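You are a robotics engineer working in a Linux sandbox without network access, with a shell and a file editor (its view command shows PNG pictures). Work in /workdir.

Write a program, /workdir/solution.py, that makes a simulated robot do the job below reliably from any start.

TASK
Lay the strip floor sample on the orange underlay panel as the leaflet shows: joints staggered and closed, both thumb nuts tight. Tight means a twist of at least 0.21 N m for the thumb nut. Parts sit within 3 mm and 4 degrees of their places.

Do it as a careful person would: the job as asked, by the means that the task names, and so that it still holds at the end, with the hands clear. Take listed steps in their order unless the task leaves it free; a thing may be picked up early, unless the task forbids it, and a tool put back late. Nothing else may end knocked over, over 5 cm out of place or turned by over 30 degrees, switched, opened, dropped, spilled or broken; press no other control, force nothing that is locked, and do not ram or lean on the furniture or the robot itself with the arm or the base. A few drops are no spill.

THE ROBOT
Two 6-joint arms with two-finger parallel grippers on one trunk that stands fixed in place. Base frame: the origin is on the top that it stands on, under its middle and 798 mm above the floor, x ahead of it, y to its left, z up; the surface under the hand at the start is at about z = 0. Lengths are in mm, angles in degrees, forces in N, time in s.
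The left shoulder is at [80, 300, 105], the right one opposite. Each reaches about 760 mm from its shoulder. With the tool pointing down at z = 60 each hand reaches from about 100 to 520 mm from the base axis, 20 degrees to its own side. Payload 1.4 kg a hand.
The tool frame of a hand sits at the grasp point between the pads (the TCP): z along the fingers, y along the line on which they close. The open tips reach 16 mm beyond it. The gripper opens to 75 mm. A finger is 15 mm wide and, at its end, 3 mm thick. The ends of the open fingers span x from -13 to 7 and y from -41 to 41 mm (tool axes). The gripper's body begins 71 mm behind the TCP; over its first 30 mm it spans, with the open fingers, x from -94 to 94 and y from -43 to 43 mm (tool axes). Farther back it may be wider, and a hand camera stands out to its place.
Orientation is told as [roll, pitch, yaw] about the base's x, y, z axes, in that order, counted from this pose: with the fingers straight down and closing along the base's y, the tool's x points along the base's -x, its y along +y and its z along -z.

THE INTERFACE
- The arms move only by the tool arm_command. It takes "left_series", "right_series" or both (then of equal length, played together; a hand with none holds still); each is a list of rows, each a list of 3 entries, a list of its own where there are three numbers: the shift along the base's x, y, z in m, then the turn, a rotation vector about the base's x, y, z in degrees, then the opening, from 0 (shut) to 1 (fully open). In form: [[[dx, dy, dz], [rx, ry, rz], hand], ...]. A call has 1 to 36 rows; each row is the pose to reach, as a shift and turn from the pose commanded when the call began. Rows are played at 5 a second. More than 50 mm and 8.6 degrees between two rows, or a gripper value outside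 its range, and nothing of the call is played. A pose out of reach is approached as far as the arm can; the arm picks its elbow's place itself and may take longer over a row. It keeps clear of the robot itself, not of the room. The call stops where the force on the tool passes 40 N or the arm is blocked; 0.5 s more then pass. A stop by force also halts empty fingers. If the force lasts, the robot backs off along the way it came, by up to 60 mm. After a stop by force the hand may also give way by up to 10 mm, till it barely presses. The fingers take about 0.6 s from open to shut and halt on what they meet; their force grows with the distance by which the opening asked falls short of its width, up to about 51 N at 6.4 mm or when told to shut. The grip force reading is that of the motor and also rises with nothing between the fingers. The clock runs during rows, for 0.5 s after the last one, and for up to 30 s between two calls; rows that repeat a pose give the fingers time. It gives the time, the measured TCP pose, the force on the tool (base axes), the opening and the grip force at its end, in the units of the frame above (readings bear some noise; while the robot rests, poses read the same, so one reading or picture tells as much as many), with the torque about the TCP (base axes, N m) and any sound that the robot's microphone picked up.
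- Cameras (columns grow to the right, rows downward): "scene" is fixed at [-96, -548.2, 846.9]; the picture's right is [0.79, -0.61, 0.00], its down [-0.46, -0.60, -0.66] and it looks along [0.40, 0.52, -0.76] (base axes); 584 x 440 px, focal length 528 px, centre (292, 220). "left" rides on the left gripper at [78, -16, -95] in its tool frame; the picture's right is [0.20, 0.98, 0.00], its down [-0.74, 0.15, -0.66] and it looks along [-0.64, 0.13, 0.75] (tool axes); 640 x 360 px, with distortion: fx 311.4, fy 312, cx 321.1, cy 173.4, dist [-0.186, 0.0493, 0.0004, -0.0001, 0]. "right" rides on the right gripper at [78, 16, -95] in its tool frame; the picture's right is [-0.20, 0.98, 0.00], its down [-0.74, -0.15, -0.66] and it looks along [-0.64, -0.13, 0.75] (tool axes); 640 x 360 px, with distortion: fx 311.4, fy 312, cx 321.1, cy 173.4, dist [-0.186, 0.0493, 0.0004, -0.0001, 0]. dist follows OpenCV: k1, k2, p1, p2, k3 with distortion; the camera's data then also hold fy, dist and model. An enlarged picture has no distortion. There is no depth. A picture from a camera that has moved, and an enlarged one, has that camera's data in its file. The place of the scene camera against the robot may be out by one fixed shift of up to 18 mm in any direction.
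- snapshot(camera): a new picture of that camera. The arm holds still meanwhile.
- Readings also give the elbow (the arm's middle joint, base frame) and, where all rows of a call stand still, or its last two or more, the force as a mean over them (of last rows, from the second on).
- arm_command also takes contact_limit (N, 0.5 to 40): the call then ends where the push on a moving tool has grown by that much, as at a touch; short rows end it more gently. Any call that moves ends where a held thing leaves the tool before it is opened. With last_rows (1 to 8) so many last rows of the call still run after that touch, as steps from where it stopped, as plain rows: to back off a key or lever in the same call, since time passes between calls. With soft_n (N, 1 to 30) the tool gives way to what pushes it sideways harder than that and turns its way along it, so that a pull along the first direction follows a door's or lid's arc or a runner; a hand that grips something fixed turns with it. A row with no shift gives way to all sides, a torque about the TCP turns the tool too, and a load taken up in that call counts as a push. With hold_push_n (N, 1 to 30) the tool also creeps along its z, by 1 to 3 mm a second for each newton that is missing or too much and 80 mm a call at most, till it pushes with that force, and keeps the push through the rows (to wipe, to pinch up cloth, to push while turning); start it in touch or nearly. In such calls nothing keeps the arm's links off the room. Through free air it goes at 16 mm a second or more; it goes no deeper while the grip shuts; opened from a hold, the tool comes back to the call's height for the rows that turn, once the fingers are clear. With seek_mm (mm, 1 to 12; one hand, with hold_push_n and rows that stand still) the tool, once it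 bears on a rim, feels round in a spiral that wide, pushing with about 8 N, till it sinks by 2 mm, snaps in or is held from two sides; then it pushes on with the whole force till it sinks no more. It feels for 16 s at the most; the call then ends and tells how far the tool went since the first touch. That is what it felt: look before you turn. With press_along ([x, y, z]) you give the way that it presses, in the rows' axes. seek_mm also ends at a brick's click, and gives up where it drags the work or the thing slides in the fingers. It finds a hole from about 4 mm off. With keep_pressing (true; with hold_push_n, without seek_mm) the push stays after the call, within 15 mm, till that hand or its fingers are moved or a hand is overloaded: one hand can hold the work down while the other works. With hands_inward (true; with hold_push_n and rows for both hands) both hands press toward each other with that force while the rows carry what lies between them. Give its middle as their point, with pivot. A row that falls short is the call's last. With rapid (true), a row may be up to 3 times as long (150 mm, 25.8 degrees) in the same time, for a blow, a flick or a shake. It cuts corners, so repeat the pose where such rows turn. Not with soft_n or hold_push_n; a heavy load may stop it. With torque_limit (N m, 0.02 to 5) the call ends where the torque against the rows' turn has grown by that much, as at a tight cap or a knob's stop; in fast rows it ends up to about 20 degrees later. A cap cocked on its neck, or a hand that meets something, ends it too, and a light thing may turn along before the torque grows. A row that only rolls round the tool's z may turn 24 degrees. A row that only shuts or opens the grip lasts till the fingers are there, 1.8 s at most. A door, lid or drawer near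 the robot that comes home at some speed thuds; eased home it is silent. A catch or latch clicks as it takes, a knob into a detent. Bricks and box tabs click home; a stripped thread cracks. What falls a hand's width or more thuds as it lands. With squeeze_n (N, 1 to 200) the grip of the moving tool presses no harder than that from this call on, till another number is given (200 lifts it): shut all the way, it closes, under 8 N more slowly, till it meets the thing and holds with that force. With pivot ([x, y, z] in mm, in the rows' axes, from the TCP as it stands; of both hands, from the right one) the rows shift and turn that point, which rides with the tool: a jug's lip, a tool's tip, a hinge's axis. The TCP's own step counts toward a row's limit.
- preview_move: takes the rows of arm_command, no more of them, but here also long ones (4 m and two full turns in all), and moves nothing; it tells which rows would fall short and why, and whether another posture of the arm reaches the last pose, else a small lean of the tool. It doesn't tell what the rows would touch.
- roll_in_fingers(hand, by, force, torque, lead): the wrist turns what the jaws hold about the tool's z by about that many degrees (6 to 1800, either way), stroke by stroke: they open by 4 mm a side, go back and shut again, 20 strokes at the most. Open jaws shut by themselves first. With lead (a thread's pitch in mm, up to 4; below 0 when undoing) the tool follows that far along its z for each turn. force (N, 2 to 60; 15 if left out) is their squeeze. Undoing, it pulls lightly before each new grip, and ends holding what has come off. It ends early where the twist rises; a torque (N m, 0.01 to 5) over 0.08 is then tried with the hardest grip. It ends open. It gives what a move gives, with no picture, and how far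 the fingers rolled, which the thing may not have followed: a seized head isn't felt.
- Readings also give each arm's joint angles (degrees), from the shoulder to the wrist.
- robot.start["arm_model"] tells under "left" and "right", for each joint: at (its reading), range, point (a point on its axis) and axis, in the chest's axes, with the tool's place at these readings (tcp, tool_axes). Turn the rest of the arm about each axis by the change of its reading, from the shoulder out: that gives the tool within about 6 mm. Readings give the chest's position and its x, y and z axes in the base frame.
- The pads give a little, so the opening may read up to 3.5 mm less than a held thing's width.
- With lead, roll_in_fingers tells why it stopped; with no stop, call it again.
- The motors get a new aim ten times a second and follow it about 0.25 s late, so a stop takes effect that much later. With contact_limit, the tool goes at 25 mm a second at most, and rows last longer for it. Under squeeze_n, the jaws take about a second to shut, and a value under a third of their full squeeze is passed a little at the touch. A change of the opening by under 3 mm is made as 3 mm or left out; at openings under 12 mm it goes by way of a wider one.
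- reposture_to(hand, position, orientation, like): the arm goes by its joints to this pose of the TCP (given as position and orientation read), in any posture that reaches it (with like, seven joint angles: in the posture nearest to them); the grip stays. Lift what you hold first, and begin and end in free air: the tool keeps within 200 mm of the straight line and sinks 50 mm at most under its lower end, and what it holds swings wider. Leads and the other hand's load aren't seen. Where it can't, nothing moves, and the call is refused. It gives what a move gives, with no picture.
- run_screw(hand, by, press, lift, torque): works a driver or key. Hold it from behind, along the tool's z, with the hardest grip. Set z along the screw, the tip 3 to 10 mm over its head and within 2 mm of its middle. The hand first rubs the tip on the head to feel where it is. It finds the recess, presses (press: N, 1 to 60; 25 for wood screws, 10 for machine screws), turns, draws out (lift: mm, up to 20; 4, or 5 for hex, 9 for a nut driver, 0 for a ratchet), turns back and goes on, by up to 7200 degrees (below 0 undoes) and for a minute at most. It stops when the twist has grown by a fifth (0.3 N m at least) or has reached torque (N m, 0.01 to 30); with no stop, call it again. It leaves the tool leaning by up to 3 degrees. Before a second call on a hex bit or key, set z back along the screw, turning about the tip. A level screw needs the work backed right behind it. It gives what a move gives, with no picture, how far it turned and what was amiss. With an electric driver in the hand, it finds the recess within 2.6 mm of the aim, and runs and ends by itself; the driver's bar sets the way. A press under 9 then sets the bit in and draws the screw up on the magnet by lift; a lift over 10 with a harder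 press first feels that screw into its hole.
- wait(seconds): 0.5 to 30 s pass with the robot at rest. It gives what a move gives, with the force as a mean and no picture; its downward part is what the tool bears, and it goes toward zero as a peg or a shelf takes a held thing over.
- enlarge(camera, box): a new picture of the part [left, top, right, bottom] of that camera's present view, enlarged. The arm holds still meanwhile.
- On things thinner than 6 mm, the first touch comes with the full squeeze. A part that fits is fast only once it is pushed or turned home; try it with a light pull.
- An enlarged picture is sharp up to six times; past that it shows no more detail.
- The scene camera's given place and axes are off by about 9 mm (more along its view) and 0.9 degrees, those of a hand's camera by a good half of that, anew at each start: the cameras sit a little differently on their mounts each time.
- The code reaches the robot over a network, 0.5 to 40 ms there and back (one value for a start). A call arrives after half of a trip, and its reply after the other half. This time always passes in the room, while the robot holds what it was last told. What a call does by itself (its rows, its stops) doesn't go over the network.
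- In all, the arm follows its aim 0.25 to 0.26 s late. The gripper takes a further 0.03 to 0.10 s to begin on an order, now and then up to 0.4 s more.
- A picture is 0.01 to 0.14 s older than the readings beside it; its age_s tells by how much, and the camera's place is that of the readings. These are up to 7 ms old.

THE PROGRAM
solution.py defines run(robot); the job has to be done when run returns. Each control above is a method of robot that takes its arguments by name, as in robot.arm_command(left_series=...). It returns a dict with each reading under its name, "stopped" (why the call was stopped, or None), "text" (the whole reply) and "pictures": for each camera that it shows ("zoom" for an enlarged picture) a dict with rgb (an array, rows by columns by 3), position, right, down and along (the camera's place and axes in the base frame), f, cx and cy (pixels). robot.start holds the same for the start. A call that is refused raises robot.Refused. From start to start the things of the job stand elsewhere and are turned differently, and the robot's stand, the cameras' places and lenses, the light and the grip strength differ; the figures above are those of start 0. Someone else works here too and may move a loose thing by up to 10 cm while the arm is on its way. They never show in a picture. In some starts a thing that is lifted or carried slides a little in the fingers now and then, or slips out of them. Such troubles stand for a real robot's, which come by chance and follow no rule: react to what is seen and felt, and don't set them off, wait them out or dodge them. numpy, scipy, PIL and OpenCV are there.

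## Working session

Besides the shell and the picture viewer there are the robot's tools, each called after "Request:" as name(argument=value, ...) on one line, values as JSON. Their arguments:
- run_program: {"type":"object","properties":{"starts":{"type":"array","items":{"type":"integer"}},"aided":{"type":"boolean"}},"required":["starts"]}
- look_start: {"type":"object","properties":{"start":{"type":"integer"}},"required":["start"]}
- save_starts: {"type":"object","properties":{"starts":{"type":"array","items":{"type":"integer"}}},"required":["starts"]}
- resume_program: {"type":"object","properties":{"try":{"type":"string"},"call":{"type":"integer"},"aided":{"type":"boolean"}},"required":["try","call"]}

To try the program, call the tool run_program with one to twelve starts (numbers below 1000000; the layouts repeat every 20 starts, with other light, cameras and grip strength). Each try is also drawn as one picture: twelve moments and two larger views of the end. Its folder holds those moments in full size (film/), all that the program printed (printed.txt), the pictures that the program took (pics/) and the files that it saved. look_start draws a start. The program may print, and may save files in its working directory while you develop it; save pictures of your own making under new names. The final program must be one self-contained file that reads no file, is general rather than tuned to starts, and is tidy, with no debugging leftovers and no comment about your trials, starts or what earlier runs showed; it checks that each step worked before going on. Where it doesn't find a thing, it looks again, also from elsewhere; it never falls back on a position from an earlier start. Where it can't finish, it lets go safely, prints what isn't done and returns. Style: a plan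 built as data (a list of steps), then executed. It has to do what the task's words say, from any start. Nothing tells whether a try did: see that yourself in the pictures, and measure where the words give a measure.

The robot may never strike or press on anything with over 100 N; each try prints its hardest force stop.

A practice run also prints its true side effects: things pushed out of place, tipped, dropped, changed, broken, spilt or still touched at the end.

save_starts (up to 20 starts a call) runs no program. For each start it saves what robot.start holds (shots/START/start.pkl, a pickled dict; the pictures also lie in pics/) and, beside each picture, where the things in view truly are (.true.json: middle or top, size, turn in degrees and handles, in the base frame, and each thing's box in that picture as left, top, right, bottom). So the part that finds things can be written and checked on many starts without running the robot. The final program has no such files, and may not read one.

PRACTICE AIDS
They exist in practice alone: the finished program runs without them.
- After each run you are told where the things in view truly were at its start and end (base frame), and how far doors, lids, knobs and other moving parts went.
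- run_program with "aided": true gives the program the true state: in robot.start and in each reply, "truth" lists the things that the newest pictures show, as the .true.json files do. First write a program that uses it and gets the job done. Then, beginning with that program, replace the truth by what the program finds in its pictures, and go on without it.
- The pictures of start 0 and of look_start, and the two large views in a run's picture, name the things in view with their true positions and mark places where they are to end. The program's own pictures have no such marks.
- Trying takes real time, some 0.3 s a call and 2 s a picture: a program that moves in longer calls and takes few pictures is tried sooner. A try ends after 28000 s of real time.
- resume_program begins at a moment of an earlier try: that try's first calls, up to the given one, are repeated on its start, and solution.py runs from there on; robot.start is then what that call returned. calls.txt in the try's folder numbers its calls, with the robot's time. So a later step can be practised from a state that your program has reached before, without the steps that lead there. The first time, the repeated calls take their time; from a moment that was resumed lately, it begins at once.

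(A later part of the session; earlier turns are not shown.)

Request:
run_program(starts=[1002,1004,1005,1007,1008,1009,1011,1013,1006,1012,1001,1000])

```text
start 1002: the program ran to its end; ended at 1572 s after 803 calls; force stops 0; side effects: none; picture: runs/028_start1002/film.png
truly, at the start (base frame, mm): underlay panel middle [385.0, -168.0, 36.0], turned -90.0 degrees; long floor strip middle [244.0, 66.0, 18.0], turned 133.0 degrees; short floor strip middle [342.0, -385.0, 18.0], turned -118.0 degrees; short floor strip middle [191.0, -245.0, 17.0], turned -111.0 degrees; long floor strip middle [351.0, 68.0, 18.0], turned -91.0 degrees; long floor strip middle [433.0, 68.0, 18.0], turned -90.0 degrees; short floor strip middle [431.0, -379.0, 18.0], turned -89.0 degrees; short floor strip middle [513.0, -379.0, 18.0], turned -90.0 degrees; long floor strip middle [515.0, 67.0, 18.0], turned -89.0 degrees; skirting board middle [372.0, 181.0, 34.0], turned 0.0 degrees; threshold bar middle [384.0, -523.0, 18.0], turned -18.0 degrees; thumb nut middle [482.0, 247.0, 7.0], turned 125.0 degrees; thumb nut middle [555.0, -545.0, 16.0], turned -85.0 degrees; blue work board middle [385.0, -168.0, 5.0], turned -90.0 degrees; strip floor leaflet middle [730.0, -183.0, 133.0], turned -84.0 degrees
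truly, at the end (base frame, mm): underlay panel middle [385.0, -168.0, 36.0], turned -90.0 degrees; long floor strip middle [420.0, -215.0, 41.0], turned -90.0 degrees; short floor strip middle [465.0, -241.0, 41.0], turned -90.0 degrees; short floor strip middle [375.0, -240.0, 41.0], turned -90.0 degrees; long floor strip middle [465.0, -121.0, 41.0], turned -90.0 degrees; long floor strip middle [375.0, -120.0, 41.0], turned -90.0 degrees; short floor strip middle [420.0, -95.0, 41.0], turned -90.0 degrees; short floor strip middle [330.0, -95.0, 41.0], turned -90.0 degrees; long floor strip middle [330.0, -215.0, 41.0], turned -90.0 degrees; skirting board middle [496.0, -168.0, 75.0], turned -90.0 degrees; threshold bar middle [285.0, -168.0, 41.0], turned -90.0 degrees; thumb nut middle [285.0, -78.0, 57.0], turned 132.0 degrees
right thumb nut: the thumb nut isn't where it was
right thumb nut: the right arm was stopped: stopped in row 17 (right hand): the arm was blocked; the commanded pose is now the measured one
The floor sample is laid, and both thumb nuts are tight.
cpu 77.5

start 1004: the program ran to its end; ended at 1848 s after 969 calls; force stops 0; side effects: none; picture: runs/028_start1004/film.png
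truly, at the start (base frame, mm): underlay panel middle [406.0, -2.0, 36.0], turned 180.0 degrees; long floor strip middle [191.0, 239.0, 16.0], turned -78.0 degrees; short floor strip middle [202.0, -278.0, 18.0], turned -86.0 degrees; short floor strip middle [328.0, -203.0, 18.0], turned -45.0 degrees; long floor strip middle [357.0, 236.0, 18.0], turned -91.0 degrees; long floor strip middle [438.0, 236.0, 18.0], turned -90.0 degrees; short floor strip middle [221.0, -126.0, 18.0], turned -106.0 degrees; short floor strip middle [562.0, -370.0, 18.0], turned 48.0 degrees; long floor strip middle [563.0, 336.0, 18.0], turned 107.0 degrees; skirting board middle [327.0, 403.0, 32.0], turned 25.0 degrees; threshold bar middle [347.0, -394.0, 17.0], turned 128.0 degrees; thumb nut middle [480.0, 395.0, 7.0], turned 31.0 degrees; thumb nut middle [470.0, -388.0, 11.0], turned 8.0 degrees; blue work board middle [392.0, 0.0, 5.0], turned -90.0 degrees; spirit level middle [680.0, -565.0, 26.0], turned 0.0 degrees; strip floor leaflet middle [732.0, -47.0, 133.0], turned -94.0 degrees
truly, at the end (base frame, mm): underlay panel middle [405.0, -1.0, 36.0], turned -179.0 degrees; long floor strip middle [455.0, -81.0, 41.0], turned -179.0 degrees; short floor strip middle [478.0, 55.0, 41.0], turned -179.0 degrees; short floor strip middle [479.0, -35.0, 41.0], turned -179.0 degrees; long floor strip middle [454.0, 9.0, 41.0], turned -179.0 degrees; long floor strip middle [359.0, -37.0, 41.0], turned -179.0 degrees; short floor strip middle [335.0, -82.0, 41.0], turned -179.0 degrees; short floor strip middle [334.0, 8.0, 41.0], turned -179.0 degrees; long floor strip middle [359.0, 54.0, 41.0], turned -179.0 degrees; skirting board middle [407.0, -111.0, 75.0], turned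 -180.0 degrees; threshold bar middle [405.0, 99.0, 41.0], turned -179.0 degrees; thumb nut middle [495.0, 100.0, 57.0], turned -118.0 degrees; thumb nut middle [315.0, 99.0, 57.0], turned -168.0 degrees
row 2, left strip: the fingers don't get down round the short strip
row 2, left strip: the short strip isn't where it was
The floor sample is laid, and both thumb nuts are tight.
cpu 95.8

start 1005: the program ran to its end; ended at 1475 s after 730 calls; force stops 0; side effects: none; picture: runs/028_start1005/film.png
truly, at the start (base frame, mm): underlay panel middle [330.0, -132.0, 36.0], turned -89.0 degrees; long floor strip middle [161.0, 72.0, 18.0], turned 156.0 degrees; short floor strip middle [179.0, -340.0, 18.0], turned 118.0 degrees; short floor strip middle [299.0, -343.0, 18.0], turned -88.0 degrees; long floor strip middle [292.0, 104.0, 18.0], turned -90.0 degrees; long floor strip middle [374.0, 105.0, 18.0], turned -89.0 degrees; short floor strip middle [381.0, -342.0, 18.0], turned -88.0 degrees; short floor strip middle [462.0, -341.0, 18.0], turned -89.0 degrees; long floor strip middle [521.0, 214.0, 17.0], turned -4.0 degrees; skirting board middle [310.0, 217.0, 34.0], turned 1.0 degrees; threshold bar middle [342.0, -526.0, 17.0], turned -71.0 degrees; thumb nut middle [524.0, 152.0, 12.0], turned 2.0 degrees; thumb nut middle [496.0, -500.0, 16.0], turned 95.0 degrees; blue work board middle [331.0, -132.0, 5.0], turned -89.0 degrees; strip floor leaflet middle [674.0, -157.0, 133.0], turned -84.0 degrees
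truly, at the end (base frame, mm): underlay panel middle [330.0, -131.0, 36.0], turned -89.0 degrees; long floor strip middle [367.0, -178.0, 41.0], turned -89.0 degrees; short floor strip middle [274.0, -60.0, 41.0], turned -89.0 degrees; short floor strip middle [365.0, -58.0, 41.0], turned -89.0 degrees; long floor strip middle [410.0, -82.0, 41.0], turned -89.0 degrees; long floor strip middle [277.0, -180.0, 41.0], turned -89.0 degrees; short floor strip middle [412.0, -202.0, 41.0], turned -89.0 degrees; short floor strip middle [322.0, -204.0, 41.0], turned -89.0 degrees; long floor strip middle [320.0, -84.0, 41.0], turned -89.0 degrees; skirting board middle [441.0, -130.0, 75.0], turned -89.0 degrees; threshold bar middle [230.0, -134.0, 41.0], turned -89.0 degrees; thumb nut middle [231.0, -223.0, 57.0], turned -49.0 degrees; thumb nut middle [229.0, -43.0, 57.0], turned -113.0 degrees
The floor sample is laid, and both thumb nuts are tight.
cpu 68.5

start 1007: the program ran to its end; ended at 1652 s after 823 calls; force stops 0; side effects: none; picture: runs/028_start1007/film.png
truly, at the start (base frame, mm): underlay panel middle [391.0, -50.0, 36.0], turned -90.0 degrees; long floor strip middle [195.0, 203.0, 17.0], turned 37.0 degrees; short floor strip middle [193.0, -241.0, 16.0], turned -101.0 degrees; short floor strip middle [297.0, -250.0, 18.0], turned -125.0 degrees; long floor strip middle [332.0, 196.0, 18.0], turned 99.0 degrees; long floor strip middle [438.0, 186.0, 18.0], turned -90.0 degrees; short floor strip middle [309.0, -385.0, 18.0], turned -150.0 degrees; short floor strip middle [461.0, -272.0, 18.0], turned -96.0 degrees; long floor strip middle [521.0, 186.0, 18.0], turned -89.0 degrees; skirting board middle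 [377.0, 299.0, 34.0], turned 0.0 degrees; threshold bar middle [562.0, -441.0, 16.0], turned 171.0 degrees; thumb nut middle [404.0, 349.0, 7.0], turned -151.0 degrees; thumb nut middle [387.0, -252.0, 16.0], turned -97.0 degrees; blue work board middle [392.0, -50.0, 5.0], turned -90.0 degrees; strip floor leaflet middle [722.0, -26.0, 133.0], turned -84.0 degrees; spirit level middle [680.0, -615.0, 26.0], turned 0.0 degrees
truly, at the end (base frame, mm): underlay panel middle [391.0, -49.0, 36.0], turned -90.0 degrees; long floor strip middle [382.0, -1.0, 41.0], turned -90.0 degrees; short floor strip middle [337.0, 24.0, 41.0], turned -90.0 degrees; short floor strip middle [382.0, -121.0, 41.0], turned -90.0 degrees; long floor strip middle [337.0, -96.0, 41.0], turned -90.0 degrees; long floor strip middle [472.0, -1.0, 41.0], turned -90.0 degrees; short floor strip middle [472.0, -121.0, 41.0], turned -90.0 degrees; short floor strip middle [427.0, 24.0, 41.0], turned -90.0 degrees; long floor strip middle [427.0, -96.0, 41.0], turned -90.0 degrees; skirting board middle [502.0, -50.0, 75.0], turned -90.0 degrees; threshold bar middle [291.0, -48.0, 41.0], turned -90.0 degrees; thumb nut middle [291.0, 41.0, 57.0], turned 144.0 degrees; thumb nut middle [291.0, -139.0, 57.0], turned 100.0 degrees
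row 1, right strip: the short strip isn't where it was
The floor sample is laid, and both thumb nuts are tight.
cpu 86.7

start 1008: the program ran to its end; ended at 1636 s after 834 calls; force stops 0; side effects: none; picture: runs/028_start1008/film.png
truly, at the start (base frame, mm): underlay panel middle [391.0, -150.0, 36.0], turned -90.0 degrees; long floor strip middle [208.0, 133.0, 18.0], turned 92.0 degrees; short floor strip middle [195.0, -264.0, 16.0], turned 91.0 degrees; short floor strip middle [357.0, -361.0, 18.0], turned -89.0 degrees; long floor strip middle [195.0, -86.0, 17.0], turned -114.0 degrees; long floor strip middle [373.0, 37.0, 18.0], turned -2.0 degrees; short floor strip middle [439.0, -361.0, 18.0], turned -89.0 degrees; short floor strip middle [521.0, -361.0, 18.0], turned -90.0 degrees; long floor strip middle [521.0, 86.0, 18.0], turned -89.0 degrees; skirting board middle [380.0, 244.0, 33.0], turned -153.0 degrees; threshold bar middle [414.0, -548.0, 17.0], turned -81.0 degrees; thumb nut middle [556.0, -144.0, 16.0], turned -3.0 degrees; blue work board middle [392.0, -150.0, 5.0], turned -90.0 degrees; strip floor leaflet middle [732.0, -131.0, 133.0], turned -85.0 degrees
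truly, at the end (base frame, mm): underlay panel middle [391.0, -150.0, 36.0], turned -90.0 degrees; long floor strip middle [427.0, -197.0, 41.0], turned -90.0 degrees; short floor strip middle [336.0, -77.0, 41.0], turned -90.0 degrees; short floor strip middle [472.0, -222.0, 41.0], turned -90.0 degrees; long floor strip middle [471.0, -102.0, 41.0], turned -90.0 degrees; long floor strip middle [381.0, -102.0, 41.0], turned -90.0 degrees; short floor strip middle [426.0, -77.0, 41.0], turned -90.0 degrees; short floor strip middle [382.0, -222.0, 41.0], turned -90.0 degrees; long floor strip middle [337.0, -197.0, 41.0], turned -90.0 degrees; skirting board middle [502.0, -150.0, 75.0], turned -90.0 degrees; threshold bar middle [291.0, -152.0, 41.0], turned -90.0 degrees; thumb nut middle [291.0, -241.0, 57.0], turned -69.0 degrees; thumb nut middle [290.0, -61.0, 57.0], turned 100.0 degrees
row 3, right strip: the short strip isn't where it was
The floor sample is laid, and both thumb nuts are tight.
cpu 85.0

start 1009: the program ran to its end; ended at 1647 s after 813 calls; force stops 0; side effects: none; picture: runs/028_start1009/film.png
truly, at the start (base frame, mm): underlay panel middle [384.0, -68.0, 36.0], turned -89.0 degrees; long floor strip middle [224.0, 245.0, 18.0], turned 120.0 degrees; short floor strip middle [256.0, -314.0, 18.0], turned 92.0 degrees; short floor strip middle [201.0, -127.0, 18.0], turned 67.0 degrees; long floor strip middle [343.0, 167.0, 18.0], turned -90.0 degrees; long floor strip middle [425.0, 169.0, 18.0], turned -89.0 degrees; short floor strip middle [462.0, -312.0, 18.0], turned -3.0 degrees; short floor strip middle [574.0, -390.0, 18.0], turned 67.0 degrees; long floor strip middle [507.0, 171.0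, 18.0], turned -87.0 degrees; skirting board middle [414.0, 342.0, 11.0], turned -177.0 degrees; threshold bar middle [347.0, -409.0, 18.0], turned -179.0 degrees; thumb nut middle [366.0, -317.0, 16.0], turned -42.0 degrees; blue work board middle [384.0, -68.0, 5.0], turned -89.0 degrees; strip floor leaflet middle [738.0, -30.0, 133.0], turned -86.0 degrees; spirit level middle [680.0, -615.0, 26.0], turned 0.0 degrees
truly, at the end (base frame, mm): underlay panel middle [382.0, -68.0, 36.0], turned -89.0 degrees; long floor strip middle [329.0, -118.0, 41.0], turned -89.0 degrees; short floor strip middle [416.0, 6.0, 41.0], turned -89.0 degrees; short floor strip middle [465.0, -139.0, 41.0], turned -89.0 degrees; long floor strip middle [462.0, -19.0, 41.0], turned -89.0 degrees; long floor strip middle [419.0, -114.0, 41.0], turned -89.0 degrees; short floor strip middle [375.0, -140.0, 41.0], turned -89.0 degrees; short floor strip middle [326.0, 3.0, 41.0], turned -89.0 degrees; long floor strip middle [372.0, -20.0, 41.0], turned -89.0 degrees; skirting board middle [493.0, -65.0, 75.0], turned -89.0 degrees; threshold bar middle [283.0, -71.0, 41.0], turned -89.0 degrees; thumb nut middle [284.0, -161.0, 57.0], turned 161.0 degrees; thumb nut middle [280.0, 19.0, 57.0], turned 98.0 degrees
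The floor sample is laid, and both thumb nuts are tight.
cpu 78.6

start 1011: the program ran to its end; ended at 1565 s after 790 calls; force stops 0; side effects: none; picture: runs/028_start1011/film.png
truly, at the start (base frame, mm): underlay panel middle [380.0, 85.0, 36.0], turned -89.0 degrees; long floor strip middle [258.0, 318.0, 18.0], turned -89.0 degrees; short floor strip middle [314.0, -111.0, 18.0], turned 177.0 degrees; short floor strip middle [189.0, -139.0, 17.0], turned -112.0 degrees; long floor strip middle [340.0, 320.0, 18.0], turned -90.0 degrees; long floor strip middle [191.0, 133.0, 18.0], turned -80.0 degrees; short floor strip middle [432.0, -125.0, 18.0], turned -88.0 degrees; short floor strip middle [521.0, -138.0, 18.0], turned -176.0 degrees; long floor strip middle [449.0, 319.0, 18.0], turned -93.0 degrees; skirting board middle [363.0, 495.0, 25.0], turned -5.0 degrees; threshold bar middle [492.0, -288.0, 18.0], turned -5.0 degrees; thumb nut middle [528.0, 478.0, 9.0], turned -52.0 degrees; thumb nut middle [502.0, -218.0, 16.0], turned -73.0 degrees; blue work board middle [381.0, 85.0, 5.0], turned -89.0 degrees; spirit level middle [680.0, -465.0, 26.0], turned 0.0 degrees; strip floor leaflet middle [716.0, 124.0, 133.0], turned -94.0 degrees
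truly, at the end (base frame, mm): underlay panel middle [380.0, 84.0, 36.0], turned -89.0 degrees; long floor strip middle [327.0, 36.0, 41.0], turned -89.0 degrees; short floor strip middle [414.0, 158.0, 41.0], turned -89.0 degrees; short floor strip middle [462.0, 15.0, 41.0], turned -89.0 degrees; long floor strip middle [460.0, 134.0, 41.0], turned -89.0 degrees; long floor strip middle [417.0, 38.0, 41.0], turned -89.0 degrees; short floor strip middle [324.0, 156.0, 41.0], turned -89.0 degrees; short floor strip middle [372.0, 12.0, 41.0], turned -89.0 degrees; long floor strip middle [370.0, 132.0, 41.0], turned -89.0 degrees; skirting board middle [491.0, 87.0, 75.0], turned -89.0 degrees; threshold bar middle [280.0, 81.0, 41.0], turned -88.0 degrees; thumb nut middle [278.0, 171.0, 57.0], turned -36.0 degrees; thumb nut middle [282.0, -8.0, 57.0], turned 159.0 degrees
The floor sample is laid, and both thumb nuts are tight.
cpu 72.8

start 1013: the program ran to its end; ended at 1657 s after 849 calls; force stops 0; side effects: none; picture: runs/028_start1013/film.png
truly, at the start (base frame, mm): underlay panel middle [391.0, 200.0, 36.0], turned -90.0 degrees; long floor strip middle [190.0, 422.0, 17.0], turned -1.0 degrees; short floor strip middle [203.0, 200.0, 18.0], turned 123.0 degrees; short floor strip middle [363.0, -162.0, 18.0], turned -64.0 degrees; long floor strip middle [357.0, 436.0, 18.0], turned -91.0 degrees; long floor strip middle [438.0, 436.0, 18.0], turned -90.0 degrees; short floor strip middle [460.0, -186.0, 17.0], turned 107.0 degrees; short floor strip middle [585.0, -196.0, 16.0], turned 119.0 degrees; long floor strip middle [521.0, 436.0, 18.0], turned -89.0 degrees; skirting board middle [361.0, 576.0, 34.0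], turned 165.0 degrees; threshold bar middle [215.0, -85.0, 18.0], turned 122.0 degrees; thumb nut middle [516.0, 586.0, 12.0], turned -160.0 degrees; thumb nut middle [453.0, -69.0, 16.0], turned 149.0 degrees; spirit level middle [680.0, -365.0, 26.0], turned 0.0 degrees; blue work board middle [392.0, 200.0, 5.0], turned -90.0 degrees
truly, at the end (base frame, mm): underlay panel middle [393.0, 200.0, 36.0], turned -90.0 degrees; long floor strip middle [338.0, 154.0, 41.0], turned -90.0 degrees; short floor strip middle [473.0, 128.0, 41.0], turned -90.0 degrees; short floor strip middle [429.0, 273.0, 41.0], turned -90.0 degrees; long floor strip middle [428.0, 152.0, 41.0], turned -90.0 degrees; long floor strip middle [473.0, 248.0, 41.0], turned -90.0 degrees; short floor strip middle [383.0, 128.0, 41.0], turned -90.0 degrees; short floor strip middle [339.0, 274.0, 41.0], turned -90.0 degrees; long floor strip middle [383.0, 248.0, 41.0], turned -90.0 degrees; skirting board middle [504.0, 199.0, 75.0], turned -90.0 degrees; threshold bar middle [293.0, 201.0, 41.0], turned -90.0 degrees; thumb nut middle [292.0, 110.0, 57.0], turned 162.0 degrees; thumb nut middle [293.0, 290.0, 57.0], turned -131.0 degrees; blue work board middle [392.0, 200.0, 5.0], turned -90.0 degrees
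row 1, left strip: the long strip isn't where it was
row 4, left strip: the short strip isn't in the fingers
The floor sample is laid, and both thumb nuts are tight.
cpu 85.7

start 1006: the program ran to its end; ended at 732 s after 418 calls; force stops 0; side effects: none; picture: runs/028_start1006/film.png
truly, at the start (base frame, mm): underlay panel middle [392.0, -102.0, 36.0], turned -90.0 degrees; long floor strip middle [213.0, 147.0, 18.0], turned -86.0 degrees; short floor strip middle [228.0, -322.0, 18.0], turned -125.0 degrees; short floor strip middle [406.0, -313.0, 18.0], turned 140.0 degrees; long floor strip middle [356.0, 134.0, 18.0], turned -91.0 degrees; long floor strip middle [438.0, 134.0, 18.0], turned -90.0 degrees; short floor strip middle [196.0, -170.0, 17.0], turned 155.0 degrees; short floor strip middle [451.0, -489.0, 16.0], turned -5.0 degrees; long floor strip middle [530.0, 156.0, 18.0], turned 95.0 degrees; skirting board middle [316.0, 300.0, 31.0], turned 19.0 degrees; threshold bar middle [379.0, -418.0, 18.0], turned 0.0 degrees; thumb nut middle [568.0, 278.0, 16.0], turned -107.0 degrees; thumb nut middle [572.0, -426.0, 16.0], turned 50.0 degrees; blue work board middle [392.0, -102.0, 5.0], turned -90.0 degrees; strip floor leaflet middle [742.0, -132.0, 133.0], turned -87.0 degrees
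truly, at the end (base frame, mm): underlay panel middle [437.0, -102.0, 36.0], turned -88.0 degrees; long floor strip middle [517.0, -101.0, 41.0], turned -88.0 degrees; short floor strip middle [228.0, -322.0, 18.0], turned -125.0 degrees; short floor strip middle [406.0, -313.0, 18.0], turned 140.0 degrees; long floor strip middle [356.0, 134.0, 18.0], turned -91.0 degrees; long floor strip middle [438.0, 134.0, 18.0], turned -90.0 degrees; short floor strip middle [196.0, -170.0, 17.0], turned 155.0 degrees; short floor strip middle [451.0, -489.0, 16.0], turned -5.0 degrees; long floor strip middle [530.0, 156.0, 18.0], turned 95.0 degrees; skirting board middle [316.0, 300.0, 31.0], turned 19.0 degrees; threshold bar middle [379.0, -418.0, 18.0], turned 0.0 degrees; thumb nut middle [568.0, 278.0, 16.0], turned -107.0 degrees; thumb nut middle [572.0, -426.0, 16.0], turned 50.0 degrees
row 1, left strip: the long strip slipped out of the fingers
row 1, left strip: the long strip had to be pushed within reach
row 1, left strip: the long strip had to be pushed within reach
row 1, left strip: no grip reaches the long strip
row 1, left strip: no grip reaches the long strip
row 1, left strip: no grip reaches the long strip
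row 1, left strip: the long strip had to be pushed within reach
row 1, left strip: no grip reaches the long strip
Stopped: too many setbacks. Not done: row 1, left strip; row 1, right strip; row 2, left strip; row 2, right strip; row 3, left strip; row 3, right strip; row 4, left strip; row 4, right strip; skirting; threshold bar; left thumb nut; right thumb nut.
cpu 101.9

start 1012: the program ran to its end; ended at 2493 s after 1394 calls; force stops 0; side effects: none; picture: runs/028_start1012/film.png
truly, at the start (base frame, mm): underlay panel middle [454.0, 5.0, 36.0], turned 89.0 degrees; long floor strip middle [189.0, 247.0, 15.0], turned -92.0 degrees; short floor strip middle [204.0, -189.0, 18.0], turned -23.0 degrees; short floor strip middle [212.0, 83.0, 18.0], turned 130.0 degrees; long floor strip middle [305.0, 247.0, 18.0], turned -121.0 degrees; long floor strip middle [437.0, 239.0, 18.0], turned -91.0 degrees; short floor strip middle [433.0, -208.0, 18.0], turned -89.0 degrees; short floor strip middle [515.0, -209.0, 18.0], turned -91.0 degrees; long floor strip middle [519.0, 238.0, 18.0], turned -89.0 degrees; skirting board middle [377.0, 353.0, 34.0], turned 0.0 degrees; threshold bar middle [319.0, -337.0, 18.0], turned 100.0 degrees; thumb nut middle [547.0, 354.0, 16.0], turned -90.0 degrees; thumb nut middle [533.0, -384.0, 12.0], turned 57.0 degrees; blue work board middle [389.0, 3.0, 5.0], turned -90.0 degrees; strip floor leaflet middle [715.0, 47.0, 133.0], turned -91.0 degrees; spirit level middle [680.0, -565.0, 26.0], turned 0.0 degrees
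truly, at the end (base frame, mm): underlay panel middle [456.0, 2.0, 36.0], turned 88.0 degrees; long floor strip middle [512.0, 48.0, 41.0], turned 88.0 degrees; short floor strip middle [468.0, 74.0, 41.0], turned 88.0 degrees; short floor strip middle [378.0, 77.0, 41.0], turned 88.0 degrees; long floor strip middle [374.0, -43.0, 41.0], turned 88.0 degrees; long floor strip middle [422.0, 51.0, 41.0], turned 88.0 degrees; short floor strip middle [418.0, -69.0, 41.0], turned 88.0 degrees; short floor strip middle [508.0, -72.0, 41.0], turned 88.0 degrees; long floor strip middle [464.0, -46.0, 41.0], turned 88.0 degrees; skirting board middle [345.0, 7.0, 75.0], turned 88.0 degrees; threshold bar middle [555.0, -1.0, 41.0], turned 88.0 degrees; thumb nut middle [559.0, 89.0, 57.0], turned -148.0 degrees; thumb nut middle [553.0, -91.0, 57.0], turned 176.0 degrees
row 3, left strip: the long strip slipped out of the fingers
row 3, right strip: the short strip slipped out of the fingers
row 4, left strip: the short strip slipped out of the fingers
skirting: the skirting can't be made out in the fingers
The floor sample is laid, and both thumb nuts are tight.
cpu 128.5

start 1001: the program ran to its end; ended at 1549 s after 777 calls; force stops 0; side effects: none; picture: runs/028_start1001/film.png
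truly, at the start (base frame, mm): underlay panel middle [341.0, -100.0, 36.0], turned -90.0 degrees; long floor strip middle [265.0, 141.0, 18.0], turned -114.0 degrees; short floor strip middle [185.0, -324.0, 18.0], turned 37.0 degrees; short floor strip middle [412.0, -490.0, 16.0], turned -178.0 degrees; long floor strip middle [142.0, 116.0, 16.0], turned -96.0 degrees; long floor strip middle [388.0, 136.0, 18.0], turned -90.0 degrees; short floor strip middle [232.0, -443.0, 18.0], turned 61.0 degrees; short floor strip middle [536.0, -388.0, 17.0], turned 142.0 degrees; long floor strip middle [471.0, 136.0, 18.0], turned -89.0 degrees; skirting board middle [327.0, 249.0, 34.0], turned 0.0 degrees; threshold bar middle [315.0, -493.0, 17.0], turned 91.0 degrees; thumb nut middle [383.0, -431.0, 16.0], turned -172.0 degrees; blue work board middle [342.0, -100.0, 5.0], turned -90.0 degrees; strip floor leaflet middle [682.0, -105.0, 133.0], turned -88.0 degrees; spirit level middle [630.0, -665.0, 26.0], turned 0.0 degrees
truly, at the end (base frame, mm): underlay panel middle [341.0, -100.0, 36.0], turned -90.0 degrees; long floor strip middle [421.0, -52.0, 41.0], turned -90.0 degrees; short floor strip middle [286.0, -27.0, 41.0], turned -90.0 degrees; short floor strip middle [376.0, -27.0, 41.0], turned -90.0 degrees; long floor strip middle [286.0, -147.0, 41.0], turned -90.0 degrees; long floor strip middle [376.0, -147.0, 41.0], turned -90.0 degrees; short floor strip middle [421.0, -172.0, 41.0], turned -90.0 degrees; short floor strip middle [331.0, -172.0, 41.0], turned -90.0 degrees; long floor strip middle [331.0, -52.0, 41.0], turned -90.0 degrees; skirting board middle [452.0, -100.0, 75.0], turned -90.0 degrees; threshold bar middle [241.0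, -101.0, 41.0], turned -90.0 degrees; thumb nut middle [241.0, -190.0, 57.0], turned 114.0 degrees; thumb nut middle [240.0, -10.0, 57.0], turned -5.0 degrees
The floor sample is laid, and both thumb nuts are tight.
cpu 72.9

start 1000: the program ran to its end; ended at 1519 s after 753 calls; force stops 0; side effects: none; picture: runs/028_start1000/film.png
truly, at the start (base frame, mm): underlay panel middle [327.0, 56.0, 36.0], turned -89.0 degrees; long floor strip middle [186.0, 276.0, 18.0], turned -70.0 degrees; short floor strip middle [143.0, -49.0, 18.0], turned -64.0 degrees; short floor strip middle [293.0, -339.0, 16.0], turned -92.0 degrees; long floor strip middle [288.0, 291.0, 18.0], turned -90.0 degrees; long floor strip middle [370.0, 293.0, 18.0], turned -89.0 degrees; short floor strip middle [208.0, -180.0, 18.0], turned -100.0 degrees; short floor strip middle [408.0, -213.0, 18.0], turned -151.0 degrees; long floor strip middle [480.0, 312.0, 18.0], turned 0.0 degrees; skirting board middle [306.0, 404.0, 34.0], turned 1.0 degrees; threshold bar middle [494.0, -332.0, 15.0], turned 178.0 degrees; thumb nut middle [518.0, 395.0, 12.0], turned -25.0 degrees; blue work board middle [328.0, 56.0, 5.0], turned -89.0 degrees; strip floor leaflet middle [676.0, 124.0, 133.0], turned -87.0 degrees; spirit level middle [630.0, -515.0, 26.0], turned 0.0 degrees
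truly, at the end (base frame, mm): underlay panel middle [328.0, 56.0, 36.0], turned -89.0 degrees; long floor strip middle [274.0, 8.0, 41.0], turned -89.0 degrees; short floor strip middle [271.0, 128.0, 41.0], turned -89.0 degrees; short floor strip middle [319.0, -16.0, 41.0], turned -89.0 degrees; long floor strip middle [317.0, 104.0, 41.0], turned -89.0 degrees; long floor strip middle [364.0, 10.0, 41.0], turned -89.0 degrees; short floor strip middle [361.0, 130.0, 41.0], turned -89.0 degrees; short floor strip middle [409.0, -14.0, 41.0], turned -89.0 degrees; long floor strip middle [407.0, 106.0, 41.0], turned -89.0 degrees; skirting board middle [438.0, 57.0, 75.0], turned -89.0 degrees; threshold bar middle [228.0, 53.0, 41.0], turned -89.0 degrees; thumb nut middle [229.0, -36.0, 57.0], turned 69.0 degrees; thumb nut middle [226.0, 144.0, 57.0], turned -15.0 degrees
The floor sample is laid, and both thumb nuts are tight.
cpu 69.7
```

```bash
cd /workdir; ls runs/028_start1006 | grep -v '^n[0-9]\|^ck_'; dev/lg 1006 'glide|settle|sway|learn|spot' | sed -n '/STEP row 1/,$p' | cut -c1-220 | head -90
```

```text
calls.txt
film
film.png
log.txt
mot.pkl
pics
printed.txt
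solution.py
STEP row 1, left strip
move long strip right 2.3 False [2.14 -0. 19.88 28.16 -0. 177.78]
[2] inspect long strip s0.70 e[0.76 0.79] n324 [-0.1 -0.82 0.21 0.78 0.23 -0.04] [0.75 0.74 0.58] t 180.3
move long strip right 2.3 False [2.14 -0. 19.88 28.16 -0. 177.78]
[3] last long strip s0.86 e[0.72 0.33] n69 [-0.75 2.11 -0.48 -0.75 -0.09 -0.03] 0.62 t 185.8
 glide right [0.91 0.03 -2.82 -0.3 0.4 -0.2 ] [-2.0, -4.4, -0.4]
 glide right [0.52 0.26 0.53 0.14 -0.13 -0.07] [0.5, 0.6, 0.2]
width 49.2 51.9
 glide right [0.95 1.4 6.72 0.85 -0.37 0.06] [-0.1, -0.6, 0.0]
sighting 0.8 [-0. -50. 14.] [32. 44. 60. 68. 13. -59.]
 STOP right 196.9 stopped in row 19 (right hand): the held thing left the tool; the commanded pose is now the measured one
TROUBLE row 1, left strip the long strip slipped out of the fingers
[4] refind panel s0.82 e[0.8 0.83] n1868 [0.87 -0.07 0.82 0.17 -0.15 0.04] t 254.8
move long strip None inf True None
[5] inspect long strip s0.75 e[0.23 0.66] n217 [1.94 0.85 -2.21 0.54 -0.19 -0.15] [0.8 0.79 0.44] t 268.9
move long strip None inf True None
shove 1 45 (60, 0) [463.56 -104.31 39.41] -89.83942769314693
shove -1 45 (60, 0) [463.56 -104.31 39.41] -89.83942769314693
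push right 72 [0.04 -49.31 19.86 15.65 -15.47 89. ]
 glide right [0.79 0.28 0.61 -0.08 0.07 0.08] [0.0, -0.3, -0.8]
 glide right [27.78 1.09 -2.59 0.54 -5.9 -0.78] [-4.7, 0.3, 3.1]
 glide right [22.02 1.38 3.22 0.42 -5.21 -0.72] [-3.0, 0.8, 0.3]
TROUBLE row 1, left strip the long strip had to be pushed within reach
[6] refind panel s0.74 e[0.78 0.63] n1493 [-0.13 6.62 0.25 0.14 0.02 0.48] t 337.8
move long strip None inf True None
[7] inspect long strip s0.85 e[0.84 0.83] n245 [0.02 1.01 -0.27 0.42 -0.06 -0.1 ] [0.86 0.86 0.82] t 351.2
move long strip None inf True None
shove 1 45 (60, 0) [477.36 -101.47 41.47] -89.18718703936803
shove -1 45 (60, 0) [477.36 -101.47 41.47] -89.18718703936803
push right 72 [0.03 -50.01 19.83 23.44 -23.32 87.76]
 glide right [-0.79 0.28 0.13 -0. -0.02 0.08] [0.2, -0.4, -0.2]
 glide right [19.47 0.98 -3.46 0.56 -3.5 -0.92] [-4.0, 0.8, 4.0]
 glide right [13.48 0.7 2.07 0.55 -3. -0.82] [-2.1, 0.1, 1.8]
TROUBLE row 1, left strip the long strip had to be pushed within reach
[8] refind panel s0.74 e[0.77 0.87] n1574 [0.22 19.88 0.89 0.28 -0.13 0.36] t 423.1
move long strip right 23.1 True [1.1 -1.73 28.08 -18.64 15.51 -177.31]
[9] inspect long strip s0.72 e[0.71 0.48] n193 [-0.32 1.86 -5.11 -0.09 -0.3 -0.28] [0.77 0.82 0.85] t 441.3
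move long strip None inf True None
shove 1 45 (60, 0) [497.9 -99.8 38.33] -88.84114570355663
TROUBLE row 1, left strip no grip reaches the long strip
[10] refind panel s0.71 e[0.71 0.9 ] n1506 [0.18 0.39 0.34 0.03 -0.08 0.05] t 494.2
move long strip None inf True None
[11] inspect long strip s0.74 e[0.76 0.7 ] n204 [0.69 0.88 0.78 -0.71 0.1 0.16] [0.8 0.51 0.54] t 509.3
move long strip None inf True None
shove -1 45 (60, 0) [502.09 -100.97 41.25] 91.16975265092016
TROUBLE row 1, left strip no grip reaches the long strip
[12] refind panel s0.79 e[0.82 0.88] n1597 [-0.74 -0.18 0.81 0.13 -0.05 -0.03] t 564.6
move long strip None inf True None
[13] inspect long strip s0.80 e[0.7 0.65] n281 [0.05 6.33 -0.87 -0.31 1.9 -179.94] [0.79 0.77 0.77] t 576.6
move long strip None inf True None
shove -1 45 (60, 0) [503.49 -100.45 39.79] 91.2302058302539
TROUBLE row 1, left strip no grip reaches the long strip
[14] refind panel s0.74 e[0.76 0.79] n1865 [0.69 0.41 0.19 -0.08 -0.02 -0.09] t 632.6
move long strip None inf True None
[15] inspect long strip s0.80 e[0.76 0.81] n283 [-0.84 -0.63 1.5 0.71 0.15 0.13] [0.83 0.83 0.8 ] t 644.2
move long strip None inf True None
shove 1 45 (60, 0) [496.91 -100.86 41.3 ] -88.66860457475697
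shove -1 45 (60, 0) [496.91 -100.86 41.3 ] -88.66860457475697
push right 72 [-0.04 -49.98 19.82 23.22 -23.4 87.82]
 glide right [0.5 0.14 0.33 -0.04 -0.17 -0.02] [-1.4, -1.0, -0.1]
 glide right [24.21 1.38 1.9 0.91 -5.04 -0.85] [-6.3, -1.7, 1.9]
 glide right [18.43 1.25 7.58 0.71 -4.65 -0.95] [-4.0, 0.2, 0.9]
TROUBLE row 1, left strip the long strip had to be pushed within reach
[16] refind panel s0.68 e[0.7 0.75] n1646 [-0. 18.05 0.23 0.19 0.03 0.97] t 709.5
move long strip None inf True None
[17] inspect long strip s0.73 e[0.55 0.77] n198 [-0.35 -0.5 1.47 -0.29 0.88 0.11] [0.81 0.82 0.73] t 726.3
move long strip None inf True None
shove 1 45 (60, 0) [516.61 -99.99 39.01] -87.82639407704318
TROUBLE row 1, left strip no grip reaches the long strip
```

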